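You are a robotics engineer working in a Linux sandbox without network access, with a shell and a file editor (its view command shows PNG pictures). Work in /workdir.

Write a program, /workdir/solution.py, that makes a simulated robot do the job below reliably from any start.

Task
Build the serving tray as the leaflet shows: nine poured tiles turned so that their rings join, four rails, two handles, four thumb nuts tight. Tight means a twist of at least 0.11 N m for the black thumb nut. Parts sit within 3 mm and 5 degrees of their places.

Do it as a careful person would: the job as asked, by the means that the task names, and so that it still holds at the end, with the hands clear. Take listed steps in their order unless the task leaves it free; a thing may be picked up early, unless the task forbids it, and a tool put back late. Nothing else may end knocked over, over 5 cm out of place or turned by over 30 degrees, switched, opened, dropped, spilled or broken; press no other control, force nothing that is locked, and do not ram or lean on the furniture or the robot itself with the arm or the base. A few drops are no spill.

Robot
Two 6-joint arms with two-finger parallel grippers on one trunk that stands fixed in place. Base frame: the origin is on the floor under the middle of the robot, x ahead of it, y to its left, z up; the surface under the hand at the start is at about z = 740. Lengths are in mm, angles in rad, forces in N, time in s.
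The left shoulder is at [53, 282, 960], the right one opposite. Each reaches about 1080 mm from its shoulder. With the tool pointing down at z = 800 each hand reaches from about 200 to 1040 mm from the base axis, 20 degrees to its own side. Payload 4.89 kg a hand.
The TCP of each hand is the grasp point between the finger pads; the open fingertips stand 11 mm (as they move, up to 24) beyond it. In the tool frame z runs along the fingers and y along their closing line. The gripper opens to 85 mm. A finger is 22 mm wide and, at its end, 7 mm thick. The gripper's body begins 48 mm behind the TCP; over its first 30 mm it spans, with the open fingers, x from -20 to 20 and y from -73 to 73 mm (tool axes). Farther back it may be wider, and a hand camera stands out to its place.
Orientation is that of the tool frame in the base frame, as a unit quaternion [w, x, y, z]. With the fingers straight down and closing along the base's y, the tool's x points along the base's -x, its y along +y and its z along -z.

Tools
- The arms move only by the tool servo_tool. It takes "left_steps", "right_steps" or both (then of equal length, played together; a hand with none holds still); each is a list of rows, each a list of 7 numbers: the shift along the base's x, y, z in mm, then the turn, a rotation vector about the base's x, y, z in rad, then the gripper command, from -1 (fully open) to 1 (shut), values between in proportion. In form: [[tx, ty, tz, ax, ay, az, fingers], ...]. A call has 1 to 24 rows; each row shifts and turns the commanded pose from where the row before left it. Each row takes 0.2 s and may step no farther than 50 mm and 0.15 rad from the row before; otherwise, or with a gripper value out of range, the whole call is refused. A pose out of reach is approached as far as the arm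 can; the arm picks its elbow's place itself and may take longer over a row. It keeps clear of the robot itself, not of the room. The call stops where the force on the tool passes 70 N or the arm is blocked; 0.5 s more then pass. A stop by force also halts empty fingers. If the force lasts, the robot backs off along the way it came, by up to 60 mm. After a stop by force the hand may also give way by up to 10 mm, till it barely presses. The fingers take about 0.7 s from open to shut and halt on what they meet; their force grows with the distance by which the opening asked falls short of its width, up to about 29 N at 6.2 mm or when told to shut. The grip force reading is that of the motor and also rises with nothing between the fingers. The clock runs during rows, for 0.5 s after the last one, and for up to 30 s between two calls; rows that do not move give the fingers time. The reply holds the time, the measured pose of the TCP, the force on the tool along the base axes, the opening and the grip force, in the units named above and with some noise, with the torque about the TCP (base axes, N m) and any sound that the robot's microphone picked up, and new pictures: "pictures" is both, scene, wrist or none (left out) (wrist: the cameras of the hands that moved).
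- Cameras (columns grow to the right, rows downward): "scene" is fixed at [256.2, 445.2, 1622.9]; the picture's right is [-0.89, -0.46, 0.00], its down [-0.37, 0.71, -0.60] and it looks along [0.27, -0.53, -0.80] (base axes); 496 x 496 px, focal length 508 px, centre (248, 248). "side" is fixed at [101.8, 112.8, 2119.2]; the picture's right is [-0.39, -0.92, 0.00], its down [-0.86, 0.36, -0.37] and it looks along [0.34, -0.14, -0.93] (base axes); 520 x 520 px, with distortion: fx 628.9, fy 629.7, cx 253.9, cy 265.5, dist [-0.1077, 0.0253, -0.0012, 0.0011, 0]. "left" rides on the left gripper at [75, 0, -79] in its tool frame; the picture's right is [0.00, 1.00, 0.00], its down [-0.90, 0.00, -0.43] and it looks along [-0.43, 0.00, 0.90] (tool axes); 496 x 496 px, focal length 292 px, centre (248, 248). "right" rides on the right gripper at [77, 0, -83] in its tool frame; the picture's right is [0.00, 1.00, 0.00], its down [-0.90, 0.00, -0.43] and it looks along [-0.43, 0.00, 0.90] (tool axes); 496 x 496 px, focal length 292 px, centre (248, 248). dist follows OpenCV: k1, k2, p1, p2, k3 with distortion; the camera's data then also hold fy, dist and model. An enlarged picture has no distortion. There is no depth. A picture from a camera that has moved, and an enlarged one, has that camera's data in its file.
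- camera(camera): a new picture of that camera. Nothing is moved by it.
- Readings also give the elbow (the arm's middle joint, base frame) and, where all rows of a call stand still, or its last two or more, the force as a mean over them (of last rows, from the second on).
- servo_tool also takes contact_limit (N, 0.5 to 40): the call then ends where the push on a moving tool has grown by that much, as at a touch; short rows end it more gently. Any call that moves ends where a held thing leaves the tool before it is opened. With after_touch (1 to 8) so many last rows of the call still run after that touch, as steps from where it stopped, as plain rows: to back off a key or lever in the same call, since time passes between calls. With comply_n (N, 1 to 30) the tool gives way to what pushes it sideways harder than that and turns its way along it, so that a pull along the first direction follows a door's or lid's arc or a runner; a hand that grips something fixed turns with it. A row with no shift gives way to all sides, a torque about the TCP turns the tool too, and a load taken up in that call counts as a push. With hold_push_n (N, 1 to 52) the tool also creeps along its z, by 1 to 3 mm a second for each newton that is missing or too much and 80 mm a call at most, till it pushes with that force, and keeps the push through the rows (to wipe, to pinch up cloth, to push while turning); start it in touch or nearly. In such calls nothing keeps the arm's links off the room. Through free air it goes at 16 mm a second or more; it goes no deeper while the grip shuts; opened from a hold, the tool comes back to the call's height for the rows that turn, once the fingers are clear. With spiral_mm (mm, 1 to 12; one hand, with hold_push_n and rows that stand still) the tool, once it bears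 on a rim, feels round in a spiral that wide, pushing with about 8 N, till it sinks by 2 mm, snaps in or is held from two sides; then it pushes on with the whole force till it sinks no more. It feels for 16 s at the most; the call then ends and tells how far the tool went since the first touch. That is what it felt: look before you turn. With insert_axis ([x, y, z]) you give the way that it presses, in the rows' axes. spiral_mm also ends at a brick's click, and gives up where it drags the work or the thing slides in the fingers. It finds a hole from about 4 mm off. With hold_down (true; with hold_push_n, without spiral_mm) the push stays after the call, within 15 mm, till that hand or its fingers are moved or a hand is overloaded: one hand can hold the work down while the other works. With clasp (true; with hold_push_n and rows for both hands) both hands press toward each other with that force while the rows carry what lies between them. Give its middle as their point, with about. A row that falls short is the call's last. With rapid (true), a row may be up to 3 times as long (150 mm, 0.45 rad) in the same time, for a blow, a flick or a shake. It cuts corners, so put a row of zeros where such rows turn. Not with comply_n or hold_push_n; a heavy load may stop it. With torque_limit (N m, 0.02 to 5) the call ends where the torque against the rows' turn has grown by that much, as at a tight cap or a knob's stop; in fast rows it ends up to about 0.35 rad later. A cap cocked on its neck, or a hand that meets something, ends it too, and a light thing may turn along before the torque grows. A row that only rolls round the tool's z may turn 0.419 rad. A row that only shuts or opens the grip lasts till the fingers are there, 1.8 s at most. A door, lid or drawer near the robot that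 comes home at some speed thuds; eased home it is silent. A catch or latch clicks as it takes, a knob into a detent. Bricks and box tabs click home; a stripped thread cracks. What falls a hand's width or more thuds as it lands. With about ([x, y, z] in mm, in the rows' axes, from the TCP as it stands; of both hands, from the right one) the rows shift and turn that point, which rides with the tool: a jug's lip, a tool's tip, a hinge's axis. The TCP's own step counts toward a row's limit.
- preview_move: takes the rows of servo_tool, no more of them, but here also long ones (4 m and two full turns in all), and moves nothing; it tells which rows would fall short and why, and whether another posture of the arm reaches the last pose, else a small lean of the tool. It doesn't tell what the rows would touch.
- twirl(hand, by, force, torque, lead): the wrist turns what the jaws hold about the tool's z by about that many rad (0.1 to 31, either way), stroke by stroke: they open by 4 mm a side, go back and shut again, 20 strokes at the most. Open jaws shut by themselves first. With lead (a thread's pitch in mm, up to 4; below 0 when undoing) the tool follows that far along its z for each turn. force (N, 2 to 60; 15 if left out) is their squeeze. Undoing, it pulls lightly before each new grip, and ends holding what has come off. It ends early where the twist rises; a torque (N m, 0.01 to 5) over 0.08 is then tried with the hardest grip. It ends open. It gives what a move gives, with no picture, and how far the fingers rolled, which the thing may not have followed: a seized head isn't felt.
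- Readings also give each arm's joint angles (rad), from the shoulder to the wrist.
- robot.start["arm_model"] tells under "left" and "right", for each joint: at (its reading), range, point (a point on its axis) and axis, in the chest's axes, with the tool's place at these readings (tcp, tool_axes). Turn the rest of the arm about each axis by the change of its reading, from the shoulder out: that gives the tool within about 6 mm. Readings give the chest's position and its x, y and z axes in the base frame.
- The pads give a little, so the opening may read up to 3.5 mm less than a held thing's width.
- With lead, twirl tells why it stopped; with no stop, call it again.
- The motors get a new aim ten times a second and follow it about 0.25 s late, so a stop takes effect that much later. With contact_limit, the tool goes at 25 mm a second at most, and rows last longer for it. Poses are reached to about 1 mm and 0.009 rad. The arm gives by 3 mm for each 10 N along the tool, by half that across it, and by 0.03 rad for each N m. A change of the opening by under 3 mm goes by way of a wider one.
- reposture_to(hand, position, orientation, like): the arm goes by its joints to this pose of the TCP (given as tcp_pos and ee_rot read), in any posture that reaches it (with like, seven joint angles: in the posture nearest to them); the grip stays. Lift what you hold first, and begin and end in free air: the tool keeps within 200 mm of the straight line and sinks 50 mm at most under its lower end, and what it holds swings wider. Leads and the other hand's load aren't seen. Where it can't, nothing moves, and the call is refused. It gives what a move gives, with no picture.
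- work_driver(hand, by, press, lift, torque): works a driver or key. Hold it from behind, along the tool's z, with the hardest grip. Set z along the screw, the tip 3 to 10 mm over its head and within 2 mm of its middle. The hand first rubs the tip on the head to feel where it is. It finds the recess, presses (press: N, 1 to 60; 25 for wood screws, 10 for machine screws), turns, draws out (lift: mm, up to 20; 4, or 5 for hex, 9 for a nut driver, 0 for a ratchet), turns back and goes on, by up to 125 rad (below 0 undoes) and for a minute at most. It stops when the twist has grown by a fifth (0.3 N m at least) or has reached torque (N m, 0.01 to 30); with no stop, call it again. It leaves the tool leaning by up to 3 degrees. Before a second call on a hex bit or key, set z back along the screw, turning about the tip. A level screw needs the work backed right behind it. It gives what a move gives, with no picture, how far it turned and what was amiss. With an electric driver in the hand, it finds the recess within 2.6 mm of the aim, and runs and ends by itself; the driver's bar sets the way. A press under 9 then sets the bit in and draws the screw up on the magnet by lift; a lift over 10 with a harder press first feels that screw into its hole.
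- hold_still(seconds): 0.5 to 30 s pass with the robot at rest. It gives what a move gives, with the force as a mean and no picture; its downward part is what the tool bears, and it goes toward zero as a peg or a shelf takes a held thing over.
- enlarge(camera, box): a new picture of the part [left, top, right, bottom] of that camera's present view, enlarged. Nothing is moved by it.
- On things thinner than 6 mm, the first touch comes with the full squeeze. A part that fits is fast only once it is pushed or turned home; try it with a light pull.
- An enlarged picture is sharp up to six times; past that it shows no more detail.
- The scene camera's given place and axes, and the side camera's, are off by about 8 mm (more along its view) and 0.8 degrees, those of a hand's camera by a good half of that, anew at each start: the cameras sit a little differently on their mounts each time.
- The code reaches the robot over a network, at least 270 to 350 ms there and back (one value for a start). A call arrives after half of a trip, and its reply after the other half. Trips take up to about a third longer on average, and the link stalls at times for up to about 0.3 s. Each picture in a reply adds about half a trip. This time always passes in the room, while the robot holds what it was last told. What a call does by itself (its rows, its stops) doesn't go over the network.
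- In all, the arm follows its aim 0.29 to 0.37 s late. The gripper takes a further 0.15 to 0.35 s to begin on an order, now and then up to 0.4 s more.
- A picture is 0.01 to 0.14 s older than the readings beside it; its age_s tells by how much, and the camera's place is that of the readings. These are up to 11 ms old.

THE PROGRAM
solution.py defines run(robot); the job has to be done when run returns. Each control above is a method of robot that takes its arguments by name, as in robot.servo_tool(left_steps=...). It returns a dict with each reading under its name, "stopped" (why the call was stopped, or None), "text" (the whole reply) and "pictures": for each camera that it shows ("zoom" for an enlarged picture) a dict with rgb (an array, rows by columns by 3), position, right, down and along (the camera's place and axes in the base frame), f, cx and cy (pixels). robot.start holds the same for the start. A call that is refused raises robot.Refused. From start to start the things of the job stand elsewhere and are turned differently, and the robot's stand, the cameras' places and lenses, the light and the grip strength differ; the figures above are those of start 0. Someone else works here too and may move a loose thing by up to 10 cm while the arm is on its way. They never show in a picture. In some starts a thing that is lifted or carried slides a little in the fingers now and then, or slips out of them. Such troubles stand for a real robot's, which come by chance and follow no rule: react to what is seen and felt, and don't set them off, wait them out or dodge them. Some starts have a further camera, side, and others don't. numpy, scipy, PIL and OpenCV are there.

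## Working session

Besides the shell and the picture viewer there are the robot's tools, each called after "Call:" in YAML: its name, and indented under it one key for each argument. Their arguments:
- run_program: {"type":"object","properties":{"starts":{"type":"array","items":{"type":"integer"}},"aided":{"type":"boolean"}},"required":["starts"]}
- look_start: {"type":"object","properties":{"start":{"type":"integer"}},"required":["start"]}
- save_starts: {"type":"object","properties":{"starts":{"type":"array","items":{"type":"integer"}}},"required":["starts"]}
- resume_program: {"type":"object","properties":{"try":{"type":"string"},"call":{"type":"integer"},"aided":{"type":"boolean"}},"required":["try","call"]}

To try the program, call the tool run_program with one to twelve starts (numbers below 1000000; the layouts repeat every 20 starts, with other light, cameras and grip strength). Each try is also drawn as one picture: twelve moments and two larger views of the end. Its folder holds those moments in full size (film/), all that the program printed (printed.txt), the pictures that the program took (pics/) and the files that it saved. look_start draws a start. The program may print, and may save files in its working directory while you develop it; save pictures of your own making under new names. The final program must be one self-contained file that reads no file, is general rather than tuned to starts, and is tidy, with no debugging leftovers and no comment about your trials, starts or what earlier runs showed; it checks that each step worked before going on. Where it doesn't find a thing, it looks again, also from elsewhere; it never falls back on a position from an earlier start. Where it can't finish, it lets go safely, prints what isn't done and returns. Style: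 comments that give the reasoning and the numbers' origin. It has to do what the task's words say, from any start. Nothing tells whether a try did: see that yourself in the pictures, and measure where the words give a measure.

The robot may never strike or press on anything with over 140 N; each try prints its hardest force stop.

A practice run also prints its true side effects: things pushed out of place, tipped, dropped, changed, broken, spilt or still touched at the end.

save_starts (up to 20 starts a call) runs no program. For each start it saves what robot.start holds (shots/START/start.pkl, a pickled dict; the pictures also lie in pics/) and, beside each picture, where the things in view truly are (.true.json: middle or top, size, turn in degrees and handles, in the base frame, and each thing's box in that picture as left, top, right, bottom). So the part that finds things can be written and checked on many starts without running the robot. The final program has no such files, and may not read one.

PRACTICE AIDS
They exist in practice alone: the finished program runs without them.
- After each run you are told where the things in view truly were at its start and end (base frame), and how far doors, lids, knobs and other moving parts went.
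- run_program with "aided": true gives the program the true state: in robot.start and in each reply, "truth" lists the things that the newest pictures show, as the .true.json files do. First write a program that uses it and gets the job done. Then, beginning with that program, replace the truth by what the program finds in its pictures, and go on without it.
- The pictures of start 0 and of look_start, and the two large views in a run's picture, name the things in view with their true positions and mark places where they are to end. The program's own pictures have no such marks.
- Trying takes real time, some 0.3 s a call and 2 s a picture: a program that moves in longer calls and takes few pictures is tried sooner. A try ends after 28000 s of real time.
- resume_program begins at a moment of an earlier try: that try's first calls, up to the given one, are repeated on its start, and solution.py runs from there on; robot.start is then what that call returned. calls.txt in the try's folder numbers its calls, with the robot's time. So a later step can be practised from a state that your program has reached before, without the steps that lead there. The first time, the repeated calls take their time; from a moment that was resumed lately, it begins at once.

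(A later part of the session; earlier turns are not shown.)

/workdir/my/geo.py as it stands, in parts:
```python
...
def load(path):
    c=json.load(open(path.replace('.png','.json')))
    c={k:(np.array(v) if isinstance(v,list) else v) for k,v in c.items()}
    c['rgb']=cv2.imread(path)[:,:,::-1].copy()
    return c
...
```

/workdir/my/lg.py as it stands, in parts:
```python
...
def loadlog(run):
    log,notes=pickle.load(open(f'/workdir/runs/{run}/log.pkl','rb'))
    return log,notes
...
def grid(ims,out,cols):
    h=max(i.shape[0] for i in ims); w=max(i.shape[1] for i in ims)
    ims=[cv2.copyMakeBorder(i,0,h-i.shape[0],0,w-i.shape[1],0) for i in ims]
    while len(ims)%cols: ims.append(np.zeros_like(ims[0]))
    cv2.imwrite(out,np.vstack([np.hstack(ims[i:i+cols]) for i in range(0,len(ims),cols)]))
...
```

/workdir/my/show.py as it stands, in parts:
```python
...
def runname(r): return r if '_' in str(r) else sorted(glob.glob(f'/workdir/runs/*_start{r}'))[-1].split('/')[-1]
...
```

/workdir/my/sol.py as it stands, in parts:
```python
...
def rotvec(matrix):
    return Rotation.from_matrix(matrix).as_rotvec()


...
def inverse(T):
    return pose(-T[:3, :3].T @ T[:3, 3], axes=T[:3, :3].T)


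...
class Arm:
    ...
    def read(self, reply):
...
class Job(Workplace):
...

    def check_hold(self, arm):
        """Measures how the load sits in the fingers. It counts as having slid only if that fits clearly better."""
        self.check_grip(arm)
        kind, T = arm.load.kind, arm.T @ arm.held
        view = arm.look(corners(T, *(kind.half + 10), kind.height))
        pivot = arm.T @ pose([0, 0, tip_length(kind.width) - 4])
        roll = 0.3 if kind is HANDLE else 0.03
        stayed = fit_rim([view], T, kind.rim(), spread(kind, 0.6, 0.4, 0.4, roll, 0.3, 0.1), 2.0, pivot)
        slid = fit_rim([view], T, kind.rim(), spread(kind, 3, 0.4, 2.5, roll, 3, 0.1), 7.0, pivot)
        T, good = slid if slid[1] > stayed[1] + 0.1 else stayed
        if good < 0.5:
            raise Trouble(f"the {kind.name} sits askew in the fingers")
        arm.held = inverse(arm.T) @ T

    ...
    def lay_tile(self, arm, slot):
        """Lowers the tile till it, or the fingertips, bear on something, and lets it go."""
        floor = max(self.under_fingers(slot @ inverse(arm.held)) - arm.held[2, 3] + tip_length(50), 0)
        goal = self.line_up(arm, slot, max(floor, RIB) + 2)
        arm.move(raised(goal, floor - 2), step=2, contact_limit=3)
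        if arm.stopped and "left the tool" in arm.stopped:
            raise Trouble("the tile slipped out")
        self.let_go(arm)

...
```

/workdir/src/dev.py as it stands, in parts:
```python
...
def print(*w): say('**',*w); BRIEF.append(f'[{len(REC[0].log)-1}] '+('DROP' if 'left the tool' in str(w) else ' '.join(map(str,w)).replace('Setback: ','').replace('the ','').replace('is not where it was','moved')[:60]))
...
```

View /workdir/my/o.png

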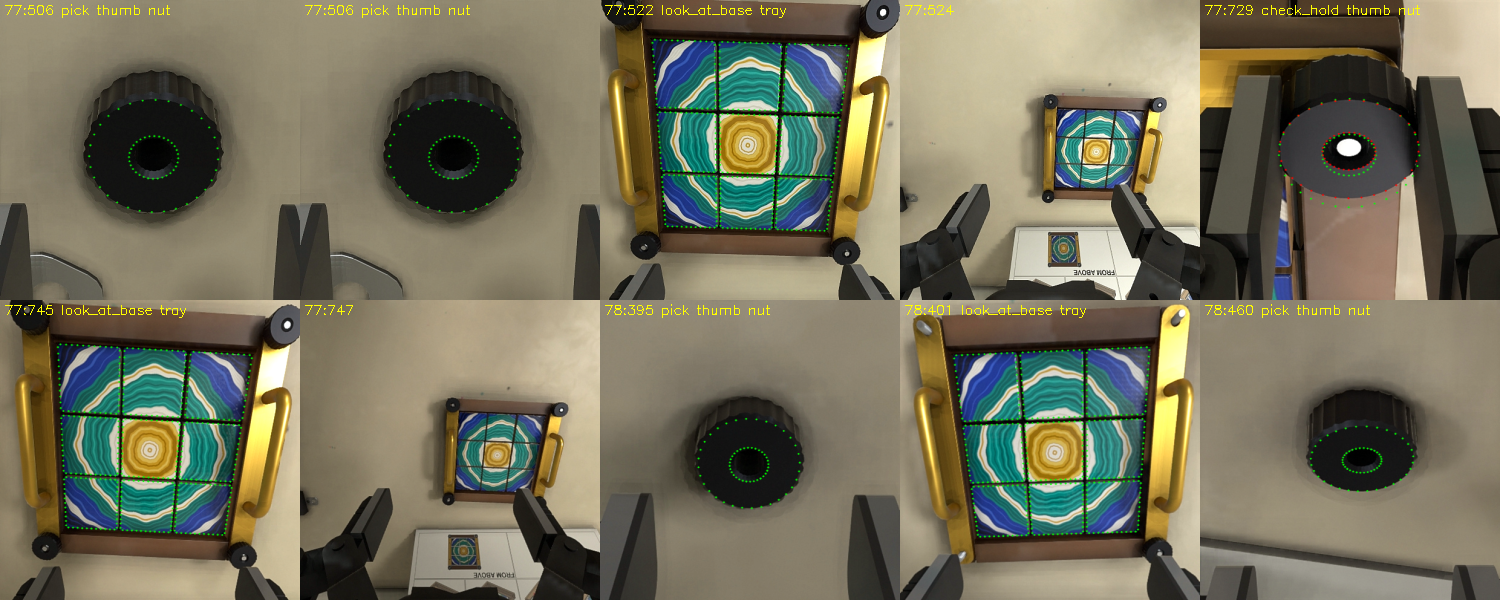

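```bash
cd /workdir && python3 - <<'EOF'
import sys; sys.path.insert(0,'/workdir/my')
from offline import *
log,_=loadlog(runname('80'))
ims=[]
for i,box in ((246,(250,230,496,496)),(248,(170,30,370,250)),(250,(0,0,496,496))):
    im=bgr(pic(log,i)['rgb']*1.6)[box[1]:box[3],box[0]:box[2]]; ims.append(cv2.resize(im,(500,540),interpolation=cv2.INTER_CUBIC))
grid(ims,'my/o.png',3)
EOF
python3 - <<'EOF'
import sys,re,glob; sys.path.insert(0,'/workdir/my')
from offline import *
# when in a carry do things leave the fingers
for f in sorted(glob.glob('/workdir/runs/01[67]*/dev.txt')):
    L=open(f).read().split('\n'); k=None
    for l in L:
        if 'PICK' in l: k=l.split('PICK')[1].split('[')[0]
        if 'move' in l and 'left the tool' in l and '**' not in l: print(f[19:26],k,re.sub(r'the held.*off','',l)[:100])
EOF
```

```text
tart73/  corner tile right  [199 479s]     move go STOP ow 10 (right hand):  [ 115.9 -177.6    5.1] F [-0.5  0.6  0. ] M [0.02 0
tart73/  corner tile right  [217 522s]     move go STOP ow 14 (right hand):  [-24.9 -59.8   6.2] F [-0.9 -0.6  0. ] M [ 0.1 -0.1
tart75/  edge tile right  [110 274s]     move go STOP ow 9 (right hand):  [ -18.1 -138.7   30.7] F [-0.3  0.9 -0.3] M [-0.04  
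tart75/  edge tile right  [142 347s]     move go STOP ow 13 (right hand):  [-133.9 -141.6    8.1] F [ 0.1 -0.2  0.3] M [ 0.02 
tart75/  edge tile right  [189 456s]     move go STOP ow 8 (right hand):  [  16.  -352.2    7.7] F [-0.2 -0.1  0.7] M [-0.05 -
tart75/  corner tile right  [247 582s]     move go STOP ow 8 (right hand):  [  84.7 -181.2    6.1] F [-0.6  0.6  0.6] M [-0.06 -
tart75/  corner tile right  [265 626s]     move go STOP ow 16 (right hand):  [ -9.9 -33.9   8.1] F [0.6 0.5 0.1] M [ 0.01 -0.05 
tart75/  corner tile left  [286 682s]     move go STOP ow 10 (left hand):  [1.1 0.9 5.8] F [ 0.91 -0.67  0.02] M [ 0.   -0.04 -
tart76/  edge tile right  [109 266s]     move go STOP ow 8 (right hand):  [  47.9 -309.1   29. ] F [-0.8  0.1  0.2] M [0.05 0.
tart77/  middle tile right  [74 202s]     move go STOP ow 9 (right hand):  [  27.5 -278.5    5.3] F [0.  1.6 0.1] M [-0.01 -0.04
tart77/  upper rail left  [308 739s]     move go STOP ow 13 (left hand):  [0.5 1.4 6.2] F [ 1.07 -0.17 -0.37] M [-0.02  0.02 -
tart78/  thumb nut left  [465 1558s]     move put_down STOP ow 4 (left hand):  [ 0.3 -0.4 12. ] F [-0.4 -0.3 -0.8] M [ 0.01  
tart79/  corner tile right  [209 466s]     move go STOP ow 11 (right hand):  [-246.3 -234.1   29. ] F [-1.2 -0.2  0. ] M [ 0.03 
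tart79/  corner tile right  [242 541s]     move go STOP ow 3 (right hand):  [-0.6  0.8  2.3] F [-0.02  0.32 -0.01] M [-0.03 -0.0
tart80/  corner tile right  [205 474s]     move go STOP ow 8 (right hand):  [  26.6 -265.6   26.1] F [-0.5  0.   0.3] M [0.04 0.
tart80/  lower rail right  [242 562s]     move go STOP ow 15 (right hand):  [-14.9  40.6   1.9] F [-1.1  0.4 -0.6] M [-0.02  0.
```

View /workdir/my/o.png

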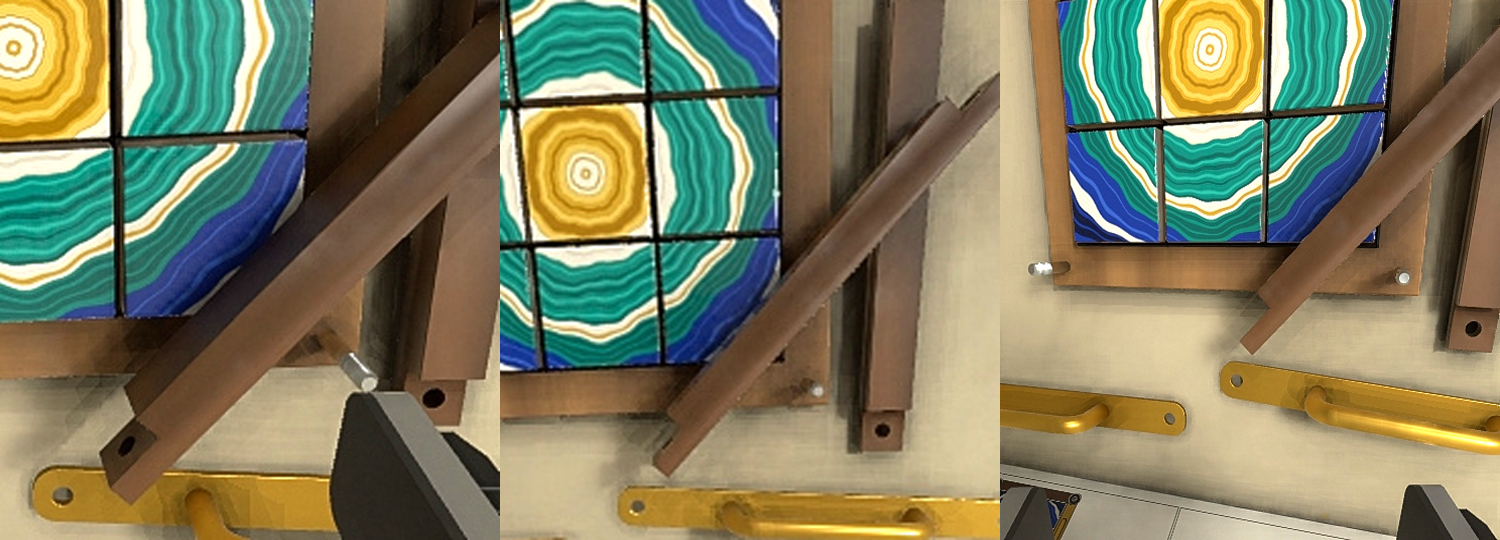

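```bash
cd /workdir && python3 - <<'EOF'
import sys,re,glob; sys.path.insert(0,'/workdir/my')
from offline import *
for f in sorted(glob.glob('/workdir/runs/01[4-7]*/log.pkl')):
    log,notes=pickle.load(open(f,'rb')); N=[n for n in notes if n['tag']=='check_hold']; out=[]
    for a,b in zip(N[::2],N[1::2]):
        n=b if b['good']>a['good']+.1 else a
        d=inverse(n['pivot'])@n['T']@inverse(n['T0'])@n['pivot']
        out.append(f"{n['kind'].split()[-1][0]}{'!' if n is b else ''}{d[2,3]:.0f}"+(f"({d[0,3]:.1f},{np.degrees(rotvec(d[:3,:3]))[1]:.0f}d,g{a['good']:.2f}>{b['good']:.2f})" if n is b else ''))
    if out: print(f[14:25],' '.join(out).replace('-0','0'))
EOF
```

```text
014_start60 r0 r0 r0 r!-1(0.0,-2d,g0.82>0.98) r0 r-1
014_start61 r0 r0 r0 r0 r0 r0
014_start62 r0 r0 r0 r0 r0 r0 r0 r!-1(0.1,2d,g0.81>0.94) r0 r0 r!0(0.2,-1d,g0.84>0.97) r0
014_start63 r0 r0 r0 r0 r0 r0 r1 r0
014_start64 r0
014_start65 r0 r0
015_start67 r0 r0 r0 r0 h0 h0 n0 n0 n0 n0 n0 n0 n-1 n0
016_start68 t-1 t0
016_start69 t0 t1 t1 t1 t0 t1 t1 t0 t0 r0 r0 r0 r0 h0 h0 n0 n0 n0 n0
016_start70 t-1 t0 t0 t0 t0 t0 t0 t0 t0 r0 r0 r0
016_start71 t0 t1 t1 t0 t1 t1 t1 t1 t1 r0 r0 r0 r0 h0 h1 n0 n0 n0 n0
016_start73 t-1 t0 t2 t0 t2 t0 t1 t0 t!3(0.5,1d,g0.82>0.98) r0
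017_start74 t0 t0 t0 t0
017_start75 t-1 t0 t!5(0.9,1d,g0.64>0.98) t1 t0 t0 t0 t0
017_start76 t-1 t0 t0 t0 t0 t0 t0 t0 t0 r0 r0 r0 r1 h0 h0 n0 n0 n-1
017_start77 t-1 t0 t0 t0 t0 t0 t0 t0 t0 r0 r0 r0 r0 h0 h0 n0 n0 n0 n0 n!1(1.1,7d,g0.56>0.95) n0
017_start78 t-1 t1 t0 t1 t0 t1 t0 t1 t0 r0 r!3(0.8,0d,g0.77>0.88) r0 r0 h0 h0 n0 n0 n0 n0
017_start79 t-1 t0 t!4(0.5,-1d,g0.80>1.00) t0 t1 t0 t0 t0 t0
017_start80 t-1 t0 t0 t0 t0 t0 t0 t0 t0
017_start81 t0 t0 t0 t0 t0 t0 t0 t0 t0 r0 r0 r0 r0 h0 h0 n0 n0 n0 n0
017_start82 t-1 t0 t0 t0 t0 t0 t1 t0 t0 r1 r0 r0 r0 h0 h0 n0 n0 n0 n0
017_start84 t-1 t0 t0 t0 t0 t0 t0 t0 t0 r0 r0 r0 r0 h0 h0 n0 n0 n0 n0
017_start85 t-1 t0 t0 t0 t0 t0 t0 t0 t0 r0 r0 r0 r0 h0 h0 n0 n0 n0
```

```bash
cd /workdir; wc -l src/*.py; cat my/mk.sh; cat src/a_core.py
```

```text
  293 src/a_core.py
  348 src/b_parts.py
   86 src/c_table.py
  273 src/d_job.py
   75 src/dev.py
  378 src/e_job.py
   39 src/x1.py
   41 src/x2.py
   24 src/x3.py
   22 src/x4.py
    8 src/x5.py
   27 src/x6.py
   35 src/x7.py
    8 src/x8.py
   17 src/x9.py
 1674 total
cd /workdir; cat src/[a-f]_*.py > my/sol.py; cat my/sol.py src/dev.py src/${1:-x5}.py > solution.py; python3 -c "import ast;ast.parse(open('solution.py').read())"
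import functools
import itertools

import cv2
import numpy as np
from scipy.ndimage import gaussian_filter1d, map_coordinates
from scipy.optimize import least_squares
from scipy.spatial.transform import Rotation

DOWN = np.diag([-1.0, 1.0, -1.0])
UP = np.array([0.0, 0.0, 1.0])
QUARTER = np.pi / 2


class Trouble(Exception):
    """A step did not work out."""


class Lost(Trouble):
    """A part is not where it was."""

    def __init__(self, part, text):
        super().__init__(text)
        self.part = part


# ---------------------------------------------------------------- poses

def turn(vector):
    return Rotation.from_rotvec(vector).as_matrix()


def rotvec(matrix):
    return Rotation.from_matrix(matrix).as_rotvec()


def pose(position=(0, 0, 0), yaw=0.0, axes=None):
    """A 4 x 4 pose: the given axes, turned by yaw about the vertical, at position."""
    T = np.eye(4)
    T[:2, :2] = [[np.cos(yaw), -np.sin(yaw)], [np.sin(yaw), np.cos(yaw)]]
    if axes is not None:
        T[:3, :3] = T[:3, :3] @ axes
    T[:3, 3] = position
    return T


def nudged(T, x):
    """T shifted by x[:3] and turned by x[3:6], both in its own axes."""
    return T @ pose(x[:3], axes=turn(x[3:6]))


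def raised(T, height):
    return pose(UP * height) @ T


def at_height(T, z):
    return raised(T, z - T[2, 3])


def apply(T, points):
    return np.asarray(points, float) @ T[:3, :3].T + T[:3, 3]


def inverse(T):
    return pose(-T[:3, :3].T @ T[:3, 3], axes=T[:3, :3].T)


def yaw_of(T):
    """Heading, read off the y axis: that is the same for a part and for a tool pointing down."""
    return np.arctan2(-T[0, 1], T[1, 1])


def tilt_of(T):
    return np.arccos(min(abs(T[2, 2]), 1.0))


def between(a, b, t):
    """The pose at the share t of the way from a to b. The heading never passes 180 degrees, where the wrist ends."""
    spin = yaw_of(b) - yaw_of(a)
    lean = rotvec(turn(-UP * spin) @ b[:3, :3] @ a[:3, :3].T)
    return pose(a[:3, 3] + t * (b[:3, 3] - a[:3, 3]), t * spin, turn(t * lean) @ a[:3, :3])


def wrap(angle, period=2 * np.pi):
    return (angle + period / 2) % period - period / 2


def corners(T, half_x, half_y, z=0.0):
    return apply(T, [[sx * half_x, sy * half_y, z] for sx in (-1, 1) for sy in (-1, 1)])


def plane_points(T, half_x, half_y, step):
    """A raster on the x-y plane of T: rows run along x, columns along y."""
    x = np.arange(-round(half_x / step), round(half_x / step) + 1) * step
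    y = np.arange(-round(half_y / step), round(half_y / step) + 1) * step
    return T[:3, 3] + x[:, None, None] * T[:3, 0] + y[:, None] * T[:3, 1]


# ---------------------------------------------------------------- pictures

def tone(rgb):
    """Two colour ratios and the lightness, in logarithms: a colour cast or dim light only shifts them."""
    log = np.log(np.asarray(rgb, np.float32) + 8)
    return np.stack([log[..., 0] - log[..., 1], log[..., 2] - log[..., 1], 0.5 * log.mean(-1)], -1)


class View:
    """A picture with its camera. `mount` corrects the camera's stated pose."""

    def __init__(self, picture, mount=np.zeros(6)):
        self.rgb = np.asarray(picture["rgb"], np.float32)
        self.tones = tone(self.rgb)
        self.f, self.centre = picture["f"], np.array([picture["cx"], picture["cy"]])
        u, _, v = np.linalg.svd(np.stack([picture[k] for k in ("right", "down", "along")], 1))
        self.stated = pose(picture["position"], axes=u @ v)
        self.set_mount(mount)

    def set_mount(self, mount):
        self.T = nudged(self.stated, mount)
        self.eye = self.T[:3, 3]

    def project(self, points):
        d = (np.asarray(points, float) - self.eye) @ self.T[:3, :3]
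        return self.centre + self.f * d[..., :2] / np.maximum(d[..., 2:], 1e-3)

    def on_plane(self, pixels, T, z=0.0):
        """Where the pixels' rays meet the level z of the frame T, in T's axes."""
        d = (np.asarray(pixels, float) - self.centre) / self.f
        rays = np.concatenate([d, np.ones(d.shape[:-1] + (1,))], -1) @ self.T[:3, :3].T @ T[:3, :3]
        eye = apply(inverse(T), self.eye)
        return eye + rays * ((z - eye[2]) / rays[..., 2])[..., None]

    def sample(self, points, image=None):
        """The picture's values at the points; NaN outside it. Pixel i spans i to i + 1."""
        uv = (self.project(points) - 0.5).astype(np.float32)
        image = self.rgb if image is None else image
        out = cv2.remap(image, uv.reshape(len(uv), -1, 2), None, cv2.INTER_LINEAR, borderValue=(np.nan,) * 4)
        return out.reshape(uv.shape[:-1] + image.shape[2:])

    def hide_beyond(self, points):
        """Blanks the rows from the uppermost of these points down, to leave out the fingers."""
        row = max(int(self.project(points)[:, 1].min()) - 3, 0)
        self.rgb[row:] = self.tones[row:] = np.nan
        return self


# ---------------------------------------------------------------- arms

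def tip_length(opening):
    """How far the fingertips stand beyond the TCP; measured by touching the table."""
    return np.interp(opening, [0, 20, 30, 50, 60, 70, 85], [23.9, 24.1, 23.4, 20.8, 18.9, 16.3, 10.9])


@functools.cache
def hand_points(opening):
    """Points on the outside of the hand, in the tool's axes: fingers, links, body, camera."""
    tip, inner = tip_length(opening), opening / 2
    boxes = [(11, inner, tip), (11, inner + 7, tip), (11, inner + 12, tip - 18), (14, inner + 24, tip - 40),
             (20, inner / 3 + 59, -48), (20, inner / 3 + 59, -78)]
    points = [[sx * x, sy * y, z] for x, y, z in boxes for sx in (-1, -0.5, 0, 0.5, 1) for sy in (-1, 1)]
    around = np.linspace(0, 2 * np.pi, 12, endpoint=False)
    points += [[45 * np.cos(a), 45 * np.sin(a), z] for a in around for z in (-78, -140, -200)]
    points += [[x, y, z] for x in (55, 105) for y in (-24, 24) for z in (-65, -115)]
    return np.array(points)


class Arm:
    """One arm. `T` is the tool's measured pose and `aim` the pose that it is taken to be commanded to.

    `load` is the part in its fingers, and `held` that part's pose in the tool's axes.
    """

    def __init__(self, robot, name):
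        self.robot, self.name = robot, name
        self.side = 1 if name == "left" else -1
        self.mount, self.fingers = np.zeros(6), -1.0
        self.load = self.held = None
        self.read(robot.start)
        self.aim = self.T
        self.whole = robot.start["pictures"][name]
        self.stated_camera = inverse(self.T) @ View(self.whole).stated
        self.root = np.add(robot.start["chest position"], robot.start["arm_model"][name]["point"][0])

    def read(self, reply):
        w, x, y, z = reply[self.name + "_ee_rot"]
        self.T = pose(reply[self.name + "_tcp_pos"], axes=Rotation.from_quat([x, y, z, w]).as_matrix())
        self.width = reply[self.name + "_grip_width"]
        self.force = np.array(reply.get(self.name + "_mean force", reply[self.name + "_wrist_force"]))
        self.moment = np.array(reply[self.name + "_moment"])
        self.stopped = reply["stopped"]
        return reply

    @property
    def camera(self):
        """The hand camera's pose in the tool's axes."""
        return nudged(self.stated_camera, self.mount)

    def reaches(self, T):
        """Whether the pose is within the arm's reach, and within the wrist's travel with some to spare."""
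        # From arm_model: the wrist lies 242 mm behind the TCP, 134 mm beside the arm's plane and 100 mm
        # beyond the end of the forearm; upper arm and forearm stretch to 817 mm; the last joint turns 3.05 rad.
        wrist = apply(T, [0, 0, -242]) - self.root
        distance = max(np.hypot(*wrist[:2]), 135.0)
        stretch = np.hypot(np.sqrt(distance ** 2 - 134 ** 2) - 100, wrist[2])
        straight = np.arctan2(wrist[1], wrist[0]) + self.side * np.arcsin(134 / distance)
        yaw = yaw_of(T)
        # The other hand waits 470 mm to its own side, and both are 146 mm wide.
        return (200 < stretch < 800 and abs(yaw - straight) < 2.85 and abs(yaw) < 2.95
                and self.side * T[1, 3] > -260)

    def rows(self, start, goal, step):
        """Rows for a straight move, of that many mm and a little under 0.15 rad at most."""
        angle = 20 * np.linalg.norm(rotvec(between(start, goal, 0.05)[:3, :3] @ start[:3, :3].T))
        n = int(max(np.linalg.norm((goal - start)[:3, 3]) / step, angle / 0.14)) + 1
        path = [between(start, goal, i / n) for i in range(n + 1)]
        return [[*(b - a)[:3, 3], *rotvec(b[:3, :3] @ a[:3, :3].T), self.fingers] for a, b in zip(path, path[1:])]

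    def move(self, *goals, step=40.0, rest=3, **options):
        """Goes through the poses and comes to rest. Returns False if something stopped it."""
        rows = []
        for start, goal in zip((self.aim,) + goals, goals):
            rows += self.rows(start, goal, step)
        rows += [[0.0] * 6 + [self.fingers]] * rest
        for part in np.array_split(rows, (len(rows) + 23) // 24):
            self.read(self.robot.servo_tool(**{self.name + "_steps": part.tolist()}, **options))
            if self.stopped:
                break
        self.aim = goals[-1] if goals else self.aim
        off = inverse(self.aim) @ self.T
        if self.stopped or "hold_push_n" in options or np.linalg.norm(off[:3, 3]) > 3.5:
            self.aim = self.T
        elif goals and np.linalg.norm(self.force) < 2:
            # The tool scatters by about 0.5 mm round its aim, so one reading corrects the aim only in part.
            self.aim = nudged(self.aim, 0.4 * np.r_[off[:3, 3], rotvec(off[:3, :3])])
        return not self.stopped

    def go(self, *goals, within=3.5, **options):
        """A move through free air, which has to arrive within that many mm."""
        for path in (goals, goals[-1:]):
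            if not self.move(*path, **options):
                raise Trouble(f"the {self.name} arm was stopped ({self.stopped})")
            if np.linalg.norm((self.T - goals[-1])[:3, 3]) < within:
                return
        raise Trouble(f"the {self.name} arm does not get to {goals[-1][:3, 3].round()}")

    def set_opening(self, opening):
        self.fingers = float(1 - 2 * opening / 85)

    def grip(self, opening):
        self.set_opening(opening)
        self.move(rest=4)

    def settle(self, goal, points, tolerance, tries=8):
        """Brings the points (in the tool's axes) to where the goal puts them. Returns how far off they stay."""
        for i in range(tries + 1):
            error = apply(self.T, points) - apply(goal, points)
            off = max(np.hypot(error[:, 0], error[:, 1]).max(), np.abs(error[:, 2]).max() / 2)
            if off < tolerance or i == tries:
                return off
            # Steps under 1 mm or 0.008 rad may be ignored, so a correction goes by way of a larger one.
            twisted = np.linalg.norm(error - error.mean(0), axis=1).max() > 0.6 * tolerance
            self.go(raised(nudged(goal, [0, 0, 0, 0, 0, 0.012 * twisted]), 1.5), goal, rest=2)

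    def look(self, points=None):
        """A picture from the hand camera, enlarged to just hold the points if there are any."""
        if points is None:
            return View(self.robot.camera(camera=self.name)["pictures"][self.name], self.mount)
        size = len(self.whole["rgb"])
        d = apply(inverse(self.T @ self.camera), points).reshape(-1, 3)
        uv = np.clip([self.whole["cx"], self.whole["cy"]] + self.whole["f"] * d[:, :2] / d[:, 2:], 0, size)
        half = int(np.clip(np.ptp(uv, axis=0).max() / 2 + 2, size / 12 + 1, size / 2))
        if half > 0.42 * size:
            return self.look()
        u, v = np.clip((uv.min(0) + uv.max(0)) / 2, half, size - half).astype(int).tolist()
        reply = self.robot.enlarge(camera=self.name, box=[u - half, v - half, u + half, v + half])
        return View(reply["pictures"]["zoom"], self.mount)

    def look_around(self):
        """The whole picture, down to the fingertips."""
        return self.look().hide_beyond(corners(self.T, 12, self.width / 2, tip_length(self.width)))

    def facing(self, point, distance, yaw=0.0, pitch=0.0, roll=0.0, row=-0.25, column=0.0):
        """The tool pose that shows the point from that distance, above the fingers in the picture."""
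        T = pose(yaw=yaw, axes=turn([0, pitch, 0]) @ turn([roll, 0, 0]) @ DOWN)
        ray = np.array([column, row, 1]) / np.linalg.norm([column, row, 1])
        T[:3, 3] = point - apply(T @ self.camera, ray * distance)
        return T

    def over(self, point, height, yaw=0.0):
        """The pose with the tool pointing down and the camera straight above the point."""
        T = pose(yaw=yaw, axes=DOWN)
        T[:3, 3] = point + UP * height - apply(T, self.camera[:3, 3])
        return T
```

```bash
cd /workdir; cat src/b_parts.py
```

```text
# ---------------------------------------------------------------- the parts

PITCH = 53.0
STUD = 91.0
BOARD = 12.0
STUD_TIP = 32.0
SHOULDER = 81.0
RIB = 3.4
TWIST = 0.18
CIRCLE = np.array([[np.cos(a), np.sin(a), 0] for a in np.arange(32) * np.pi / 16])
STUD_RIM = np.r_[2 * CIRCLE, 3 * CIRCLE - UP], np.r_[CIRCLE, CIRCLE]
RIB_OUTLINE = np.array([[1.0, 0.0], [1.0, 1.8], [0.3, RIB]])

COLOURS = {"table": (120, 120, 120), "white": (155, 165, 185), "gold": (145, 120, 40), "teal": (20, 100, 115),
           "blue": (30, 50, 145), "navy": (22, 28, 65), "walnut": (108, 88, 83), "brass": (135, 102, 28),
           "black": (26, 28, 33), "wood": (109, 88, 72)}
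RINGS = ((8, "white"), (29, "gold"), (36.3, "white"), (58.5, "teal"), (65.5, "white"), (76, "teal"),
         (87.3, "blue"), (93.5, "white"), (999, "navy"))


class Kind:
    """A sort of part. Its origin is the middle of its underside, and x runs along it."""

    def __init__(self, name, half, height, turns, tips, colour=None, cell=None, end_height=None):
        self.name, self.half, self.height = name, np.array(half, float), height
        self.turns, self.tips, self.colour, self.cell = turns, tips, colour, cell
        self.end_height = height if end_height is None else end_height
        self.long = half[0] > half[1]
        self.bevel = 0.38 if cell else 0.15 if colour == "walnut" else 0.0
        self.width, self.tall = (10, 36) if colour == "brass" else (2 * half[1], height)
        # A rail's top is no darker than the shadow round it, so it is told by its hue.
        self.weights = np.float32([1, 1, 0.15 if colour == "walnut" else 1])

    def covers(self, points, margin=0.0):
        if self is NUT:
            return np.hypot(points[..., 0], points[..., 1]) <= self.half[0] + margin
        return (np.abs(points[..., :2]) <= self.half + margin).all(-1)

    def top(self, points):
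        return np.where(np.abs(points[..., 0]) > SHOULDER, self.end_height, self.height)

    def paint(self, points):
        """The colours of the part's upper face at the points."""
        if self.cell is None:
            return np.array(COLOURS[self.colour])
        radius = np.linalg.norm(points[..., :2] + PITCH * np.array(self.cell), axis=-1)
        return np.array([COLOURS[name] for _, name in RINGS])[np.searchsorted([r for r, _ in RINGS], radius)]

    @functools.cache
    def pattern(self, step, margin=6.0):
        """A raster of points on the part and on the table round it, and their tones as a camera blurs them."""
        half = np.round((self.half + margin) / step) * step
        points = plane_points(np.eye(4), *half, step / 3)
        rgb = np.where(self.covers(points)[..., None], self.paint(points), COLOURS["table"]).astype(np.float32)
        tones = tone(cv2.GaussianBlur(rgb, (0, 0), 1.2 / (step / 3))[::3, ::3]) * self.weights
        points = points[::3, ::3]
        points[..., 2] = self.top(points)
        return points, tones

    @functools.cache
    def rim(self):
        """Points on the edges of the upper face, and the directions that lead out of it there."""
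        if self is NUT:
            points, normals = np.r_[11.4 * CIRCLE, 4.35 * CIRCLE], np.r_[CIRCLE, CIRCLE]
        else:
            marks = []
            for axis in (0, 1):
                span = self.half[1 - axis] - (7.5 if self is HANDLE else 2.5)
                for along in np.linspace(-span, span, max(int(span / 2), 5)):
                    for sign in (-1, 1):
                        normal = sign * np.eye(3)[axis]
                        marks.append((normal * (self.half[axis] - self.bevel) + along * np.eye(3)[1 - axis], normal))
            if self.long:
                marks += [(3.5 * d + [sign * STUD, 0, 0], -d) for sign in (-1, 1) for d in CIRCLE[::2]]
            points, normals = map(np.array, zip(*marks))
        return points + np.outer(self.top(points), UP), normals


class Tray(Kind):
    """The base with the parts that are in place on it, taken as one thing. Its origin is on the base's top."""

    def __init__(self, done=()):
        super().__init__("base", (101, 101), 0, 4, (), "wood")
        self.done = tuple(done)
        self.cells = [tuple(np.round(slot[:2, 3] / PITCH).astype(int)) for kind, slot in done if kind.cell]

    def paint(self, points):
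        flat = np.abs(points[..., :2])
        ribs = (np.abs(wrap(flat - PITCH / 2, PITCH)).min(-1) < 1.3) & (flat.max(-1) < SHOULDER)
        rgb = np.where(ribs[..., None], COLOURS["black"], COLOURS["wood"])
        for kind, slot in self.done:
            local = apply(inverse(slot), points)
            covered = kind.covers(local)
            rgb[covered] = kind.paint(local[covered])
        return rgb

    def top(self, points):
        height = np.zeros(points.shape[:-1])
        for kind, slot in self.done:
            height[kind.covers(apply(inverse(slot), points), 1.5)] = slot[2, 3] + kind.height
        return height

    def rim(self):
        """The rims of the tiles."""
        rims = [(apply(slot, kind.rim()[0]), kind.rim()[1] @ slot[:3, :3].T) for kind, slot in self.done if kind.cell]
        return [np.concatenate(both) for both in zip(*rims)]


MIDDLE = Kind("middle tile", (25, 25), 10, 4, (2.5, 5.5), cell=(0, 0))
EDGE = Kind("edge tile", (25, 25), 10, 1, (2.5, 5.5), cell=(1, 0))
CORNER = Kind("corner tile", (25, 25), 10, 1, (4, 5.5), cell=(1, 1))
LOW_RAIL = Kind("lower rail", (101, 10), 18, 2, (11, 13.5), "walnut", end_height=9)
HIGH_RAIL = Kind("upper rail", (101, 10), 18, 2, (11, 13.5), "walnut")
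HANDLE = Kind("handle", (101, 10), 3, 2, (14, 22), "brass")
NUT = Kind("thumb nut", (12, 12), 11, 1, (3, 5.5), "black")
RAILS = (LOW_RAIL, HIGH_RAIL)
KINDS = (MIDDLE, EDGE, CORNER, *RAILS, HANDLE, NUT)


def likeness(view, kind, T, margin=6.0):
    """Correlation (1 at best) between the picture and a part lying at T, and the picture's contrast."""
    points, tones = kind.pattern(1.5, margin)
    seen = view.sample(apply(T, points), view.tones) * kind.weights
    # Where a flank of the part faces the camera, the rim beyond it shows that flank, not the table.
    eye = apply(inverse(T), view.eye)
    foot = points + (eye - points) * (points[..., 2:] / (points[..., 2:] - eye[2]))
    known = np.isfinite(seen[..., 0])
    if known.mean() < 0.9:
        return 0.0, 0.0
    known &= kind.covers(points) | ~kind.covers(foot)
    seen, tones = seen[known] - seen[known].mean(0), tones[known] - tones[known].mean(0)
    product = (seen * tones).sum()
    return product / np.sqrt((seen ** 2).sum() * (tones ** 2).sum() + 1e-9), product / (tones ** 2).sum()


def is_turned_so(view, kind, T):
    """Whether the tile at T shows this pattern, turned so, rather than another. Glare dims all alike."""
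    best = max((likeness(view, other, T @ pose(yaw=i * QUARTER), 0.0)[0], other is kind and i == 0)
               for other in (MIDDLE, EDGE, CORNER) for i in range(4 // other.turns))
    return best[0] > 0.2 and best[1]


def climb(views, kind, T, axes=(0, 1, 5), first=3.0, last=0.5):
    """Slides and turns T, along and about these of its axes, to where the likeness is best."""
    def score(trial):
        return np.mean([likeness(view, kind, trial)[0] for view in views])

    moves = np.eye(6)[list(axes)] / [1, 1, 1, 25, kind.half[0], kind.half[0]]
    best, size = score(T), first
    while size >= last:
        trials = [nudged(T, move * size * sign) for move in moves for sign in (-1, 1)]
        scores = [score(trial) for trial in trials]
        if max(scores) > best + 1e-4:
            best, T = max(scores), trials[np.argmax(scores)]
        else:
            size /= 2
    return best, T


class Part:
    def __init__(self, kind, T, score=0.0):
        self.kind, self.T, self.score = kind, T, score
        self.sure, self.failures = False, 0

    def is_same(self, other):
        """Whether the two look alike and lie alike."""
        off = inverse(other.T) @ self.T
        return (self.kind.colour == other.kind.colour and self.kind.cell == other.kind.cell
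                and abs(off[0, 3]) < 0.3 * self.kind.half[0] + 5 and abs(off[1, 3]) < 10
                and (self.kind is NUT or abs(wrap(yaw_of(off), 2 * np.pi / self.kind.turns)) < 0.25))

    def overlaps(self, other):
        """Whether the two cannot both be there: a middle point of one lies in the other."""
        return any(b.kind.covers(apply(inverse(b.T) @ a.T, np.outer([-0.5, 0, 0.5], [a.kind.half[0], 0, 0]))).any()
                   for a, b in ((self, other), (other, self)))


def is_gone(view, part):
    """Whether the view shows the part's place, but not the part."""
    points = corners(part.T, *(part.kind.half + 10))
    return np.isfinite(view.sample(points)).all() and likeness(view, part.kind, part.T)[0] < 0.3


def without_doubles(parts):
    kept = []
    for part in sorted(parts, key=lambda p: -p.score):
        if not any(part.overlaps(other) for other in kept):
            kept.append(part)
    return kept


def find_parts(view, frame, radius, kinds=KINDS, least=0.6):
    """The parts that lie level with the frame, within about that radius of it, and are at least that alike."""
    step, hits = 3.0, []
    blurred = cv2.GaussianBlur(view.tones, (0, 0), 1.0 * view.f / (view.eye[2] - frame[2, 3]))
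    for i, yaw in enumerate(yaw_of(frame) + np.radians(np.arange(-45, 45, 3.75))):
        points = plane_points(pose(frame[:3, 3] + 8 * UP, yaw), radius, radius, step)
        image = view.sample(points, blurred)
        image = np.where(np.isnan(image), np.nanmedian(image[::4, ::4], axis=(0, 1)), image)
        for kind in kinds:
            # Only large parts need the fine steps in heading; both sorts of rail look alike at this size.
            if (i % 3 and kind.half[0] < 50) or (i and kind is NUT) or (kind is LOW_RAIL and HIGH_RAIL in kinds):
                continue
            for quarter in range(1 if kind is NUT else 4 // kind.turns):
                model = np.ascontiguousarray(np.rot90(kind.pattern(step)[1], quarter))
                match = cv2.matchTemplate(image * kind.weights, model, cv2.TM_CCOEFF_NORMED)
                peaks = (match > least - 0.05) & (match == cv2.dilate(match, np.ones((7, 7), np.uint8)))
                for row, col in np.argwhere(peaks):
                    place = points[row + model.shape[0] // 2, col + model.shape[1] // 2] - 8 * UP
                    hits.append(Part(kind, pose(place, yaw + quarter * QUARTER), match[row, col]))
    parts = []
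    for kind in kinds:
        for hit in without_doubles([h for h in hits if h.kind is kind and likeness(view, kind, h.T)[1] > 0.2]):
            for sort in RAILS if kind in RAILS else (kind,):
                score, T = climb([view], sort, hit.T)
                if score > least and likeness(view, sort, T)[1] > 0.3:
                    # A part that the picture's border cuts may seem shifted, so a whole view of it ranks higher.
                    cut = np.isnan(view.sample(corners(T, *(sort.half + 6), sort.height))).any()
                    parts.append(Part(sort, T, score - 0.15 * cut))
    return without_doubles(parts)


def edge_profiles(view, T, rim, across):
    """How clear an edge there is, from 0 to 1, along a short line across each rim point."""
    points, normals = rim
    lines = points[:, None] + normals[:, None] * across[:, None]
    sideways = np.cross(UP, normals)[:, None, None] * np.linspace(-0.4, 0.4, 5)[:, None]
    colour = np.log(view.sample(apply(T, lines[:, :, None] + sideways)).mean(2) + 20)
    pixel = np.linalg.norm(view.eye - T[:3, 3]) / view.f
    width = max(1.5, 0.6 * pixel / (across[1] - across[0]))
    step = gaussian_filter1d(colour, width, axis=1, order=1, mode="nearest") * 2.5 * width
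    # Shadows change only the lightness, so that counts for less than the colour.
    size = np.nan_to_num(np.linalg.norm(step - 0.6 * step.mean(-1, keepdims=True), axis=-1))
    return size / (0.5 * size + 0.5 * size.max(1, keepdims=True) + 0.05)


def fit_rim(views, T, rim, spread, reach=3.0, pivot=None):
    """Moves T so that the rim lies on edges. `spread` is how far it may be off along and about the pivot's axes.

    Returns the pose and the share of the rim points in view that have an edge right there.
    """
    points, normals = rim
    pivot = T if pivot is None else pivot
    relative, x, chance = inverse(pivot) @ T, np.zeros(6), np.random.default_rng(0)
    scatter = np.eye(6)
    for span in (reach, np.sqrt(reach), 1.0):
        across = np.linspace(-1.3 * span, 1.3 * span, 27 + 2 * int(3 * span))
        here, *near = [nudged(pivot, (x + dx) * spread) @ relative for dx in [np.zeros(6), *0.01 * np.eye(6)]]
        profiles, slopes = [], []
        for view in views:
            seen = np.isfinite(view.sample(apply(here, points))[:, 0])
            profiles.append(edge_profiles(view, here, rim, across)[seen])
            moved = [view.on_plane(view.project(apply(other, points)), here, points[:, 2]) for other in near]
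            slopes.append(100 * ((np.array(moved) - points) * normals).sum(-1)[:, seen])
        profiles, slopes = np.vstack(profiles), np.hstack(slopes)
        if len(profiles) < 12:
            return T, 0.0

        def clarity(steps):
            column = (steps @ slopes - across[0]) / (across[1] - across[0])
            return map_coordinates(profiles, [np.indices(column.shape)[1], column], order=1)

        # Random trials are drawn ever closer round the best ones; single edges would mislead a local search.
        step = np.zeros(6)
        for count in (3000,) + (500,) * 6:
            trials = chance.multivariate_normal(step, scatter, count)
            best = trials[np.argsort(0.005 * ((x + trials) ** 2).sum(1) - clarity(trials).mean(1))[:30]]
            step, scatter = best.mean(0), 1.5 * np.cov(best.T)
        x = x + step
        scatter = np.linalg.inv(np.eye(6) + slopes @ slopes.T / len(profiles) / (0.2 * span) ** 2)
    return nudged(pivot, x * spread) @ relative, (clarity(step[None]) > 0.4).mean()


# ---------------------------------------------------------------- the base

def rib_marks(view, base, reach, filled=()):
    """Both edges of the bare ribs where they show near their expected places: (axis, offset, pixels)."""
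    across = np.arange(-reach, reach + 0.01, 0.1)
    marks = []
    for axis, line, cell in np.ndindex(2, 4, 3):
        if any((c[axis] in (line - 2, line - 1)) and c[1 - axis] == cell - 1 for c in filled):
            continue
        offset = (line - 1.5) * PITCH
        for along in (cell - 1 + np.linspace(-0.3, 0.3, 4)) * PITCH:
            local = np.zeros((len(across), 5, 3))
            local[..., axis], local[..., 1 - axis] = offset + across[:, None], along + np.linspace(-2, 2, 5)
            red = view.sample(apply(base, local))[..., 0].mean(1)
            if np.isnan(red).any():
                continue
            first = last = np.argmin(gaussian_filter1d(red, 5))
            dark, wood = red[first], min(red[:5].mean(), red[-5:].mean())
            if wood < 1.6 * dark + 10:
                continue
            level = (dark + wood) / 2
            while first > 0 and red[first] < level:
                first -= 1
            while last < len(red) - 1 and red[last] < level:
                last += 1
            edges = np.zeros((2, 3))
            edges[:, 1 - axis] = along
            edges[0, axis] = offset + across[first] + 0.1 * (red[first] - level) / (red[first] - red[first + 1])
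            edges[1, axis] = offset + across[last] - 0.1 * (red[last] - level) / (red[last] - red[last - 1])
            if edges[1, axis] - edges[0, axis] < 5:
                marks.append((axis, offset, *view.project(apply(base, edges)).ravel()))
    return np.array(marks).reshape(-1, 6)


def rib_errors(view, base, marks):
    """How far (mm) the ribs' middles are seen from where that base pose puts them."""
    axis, n = marks[:, 0].astype(int), np.arange(len(marks))
    eye = apply(inverse(base), view.eye)
    error = 0
    for sign, pixels in ((-1, marks[:, 2:4]), (1, marks[:, 4:6])):
        seen = view.on_plane(pixels, base)[n, axis]
        slope = (seen - eye[axis]) / eye[2]
        # On the far side of a rib the outline is its top, not its foot.
        outline = (RIB_OUTLINE[:, 0] + sign * slope[:, None] * RIB_OUTLINE[:, 1]).max(1)
        error = error + (seen - marks[:, 1] - sign * outline) / 2
    return error


def fit_ribs(views, base, reaches, filled=(), height=False, mount=None):
    """Refines the base's pose on its ribs; if asked, also its height and the camera's mount.

    Returns the pose, the mount, and the least number of marks that agree in any view and direction.
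    """
    x = np.r_[base[:3, 3], yaw_of(base), np.zeros(6) if mount is None else mount]
    free = np.array([True, True, height, True] + [mount is not None] * 6)
    scale = np.array([1, 1, 1, 0.01, 1, 1, 1, 0.01, 0.01, 0.01])

    def errors(values):
        x[free] = values
        if mount is not None:
            for view in views:
                view.set_mount(x[4:])
        return [rib_errors(view, pose(x[:3], x[3]), m) for view, m in zip(views, marks)]

    for reach in reaches:
        marks = [rib_marks(view, pose(x[:3], x[3]), reach, filled) for view in views]
        start = x[free]
        # A weak pull toward the start keeps a fit on few marks from wandering.
        fit = least_squares(lambda v: np.concatenate(errors(v) + [(v - start) / scale[free] / 100]), start,
                            loss="soft_l1", f_scale=0.15, x_scale=scale[free])
        final = errors(fit.x)
    good = min((np.abs(e[m[:, 0] == axis]) < 0.45).sum() for e, m in zip(final, marks) for axis in (0, 1))
    return pose(x[:3], x[3]), x[4:], good
```

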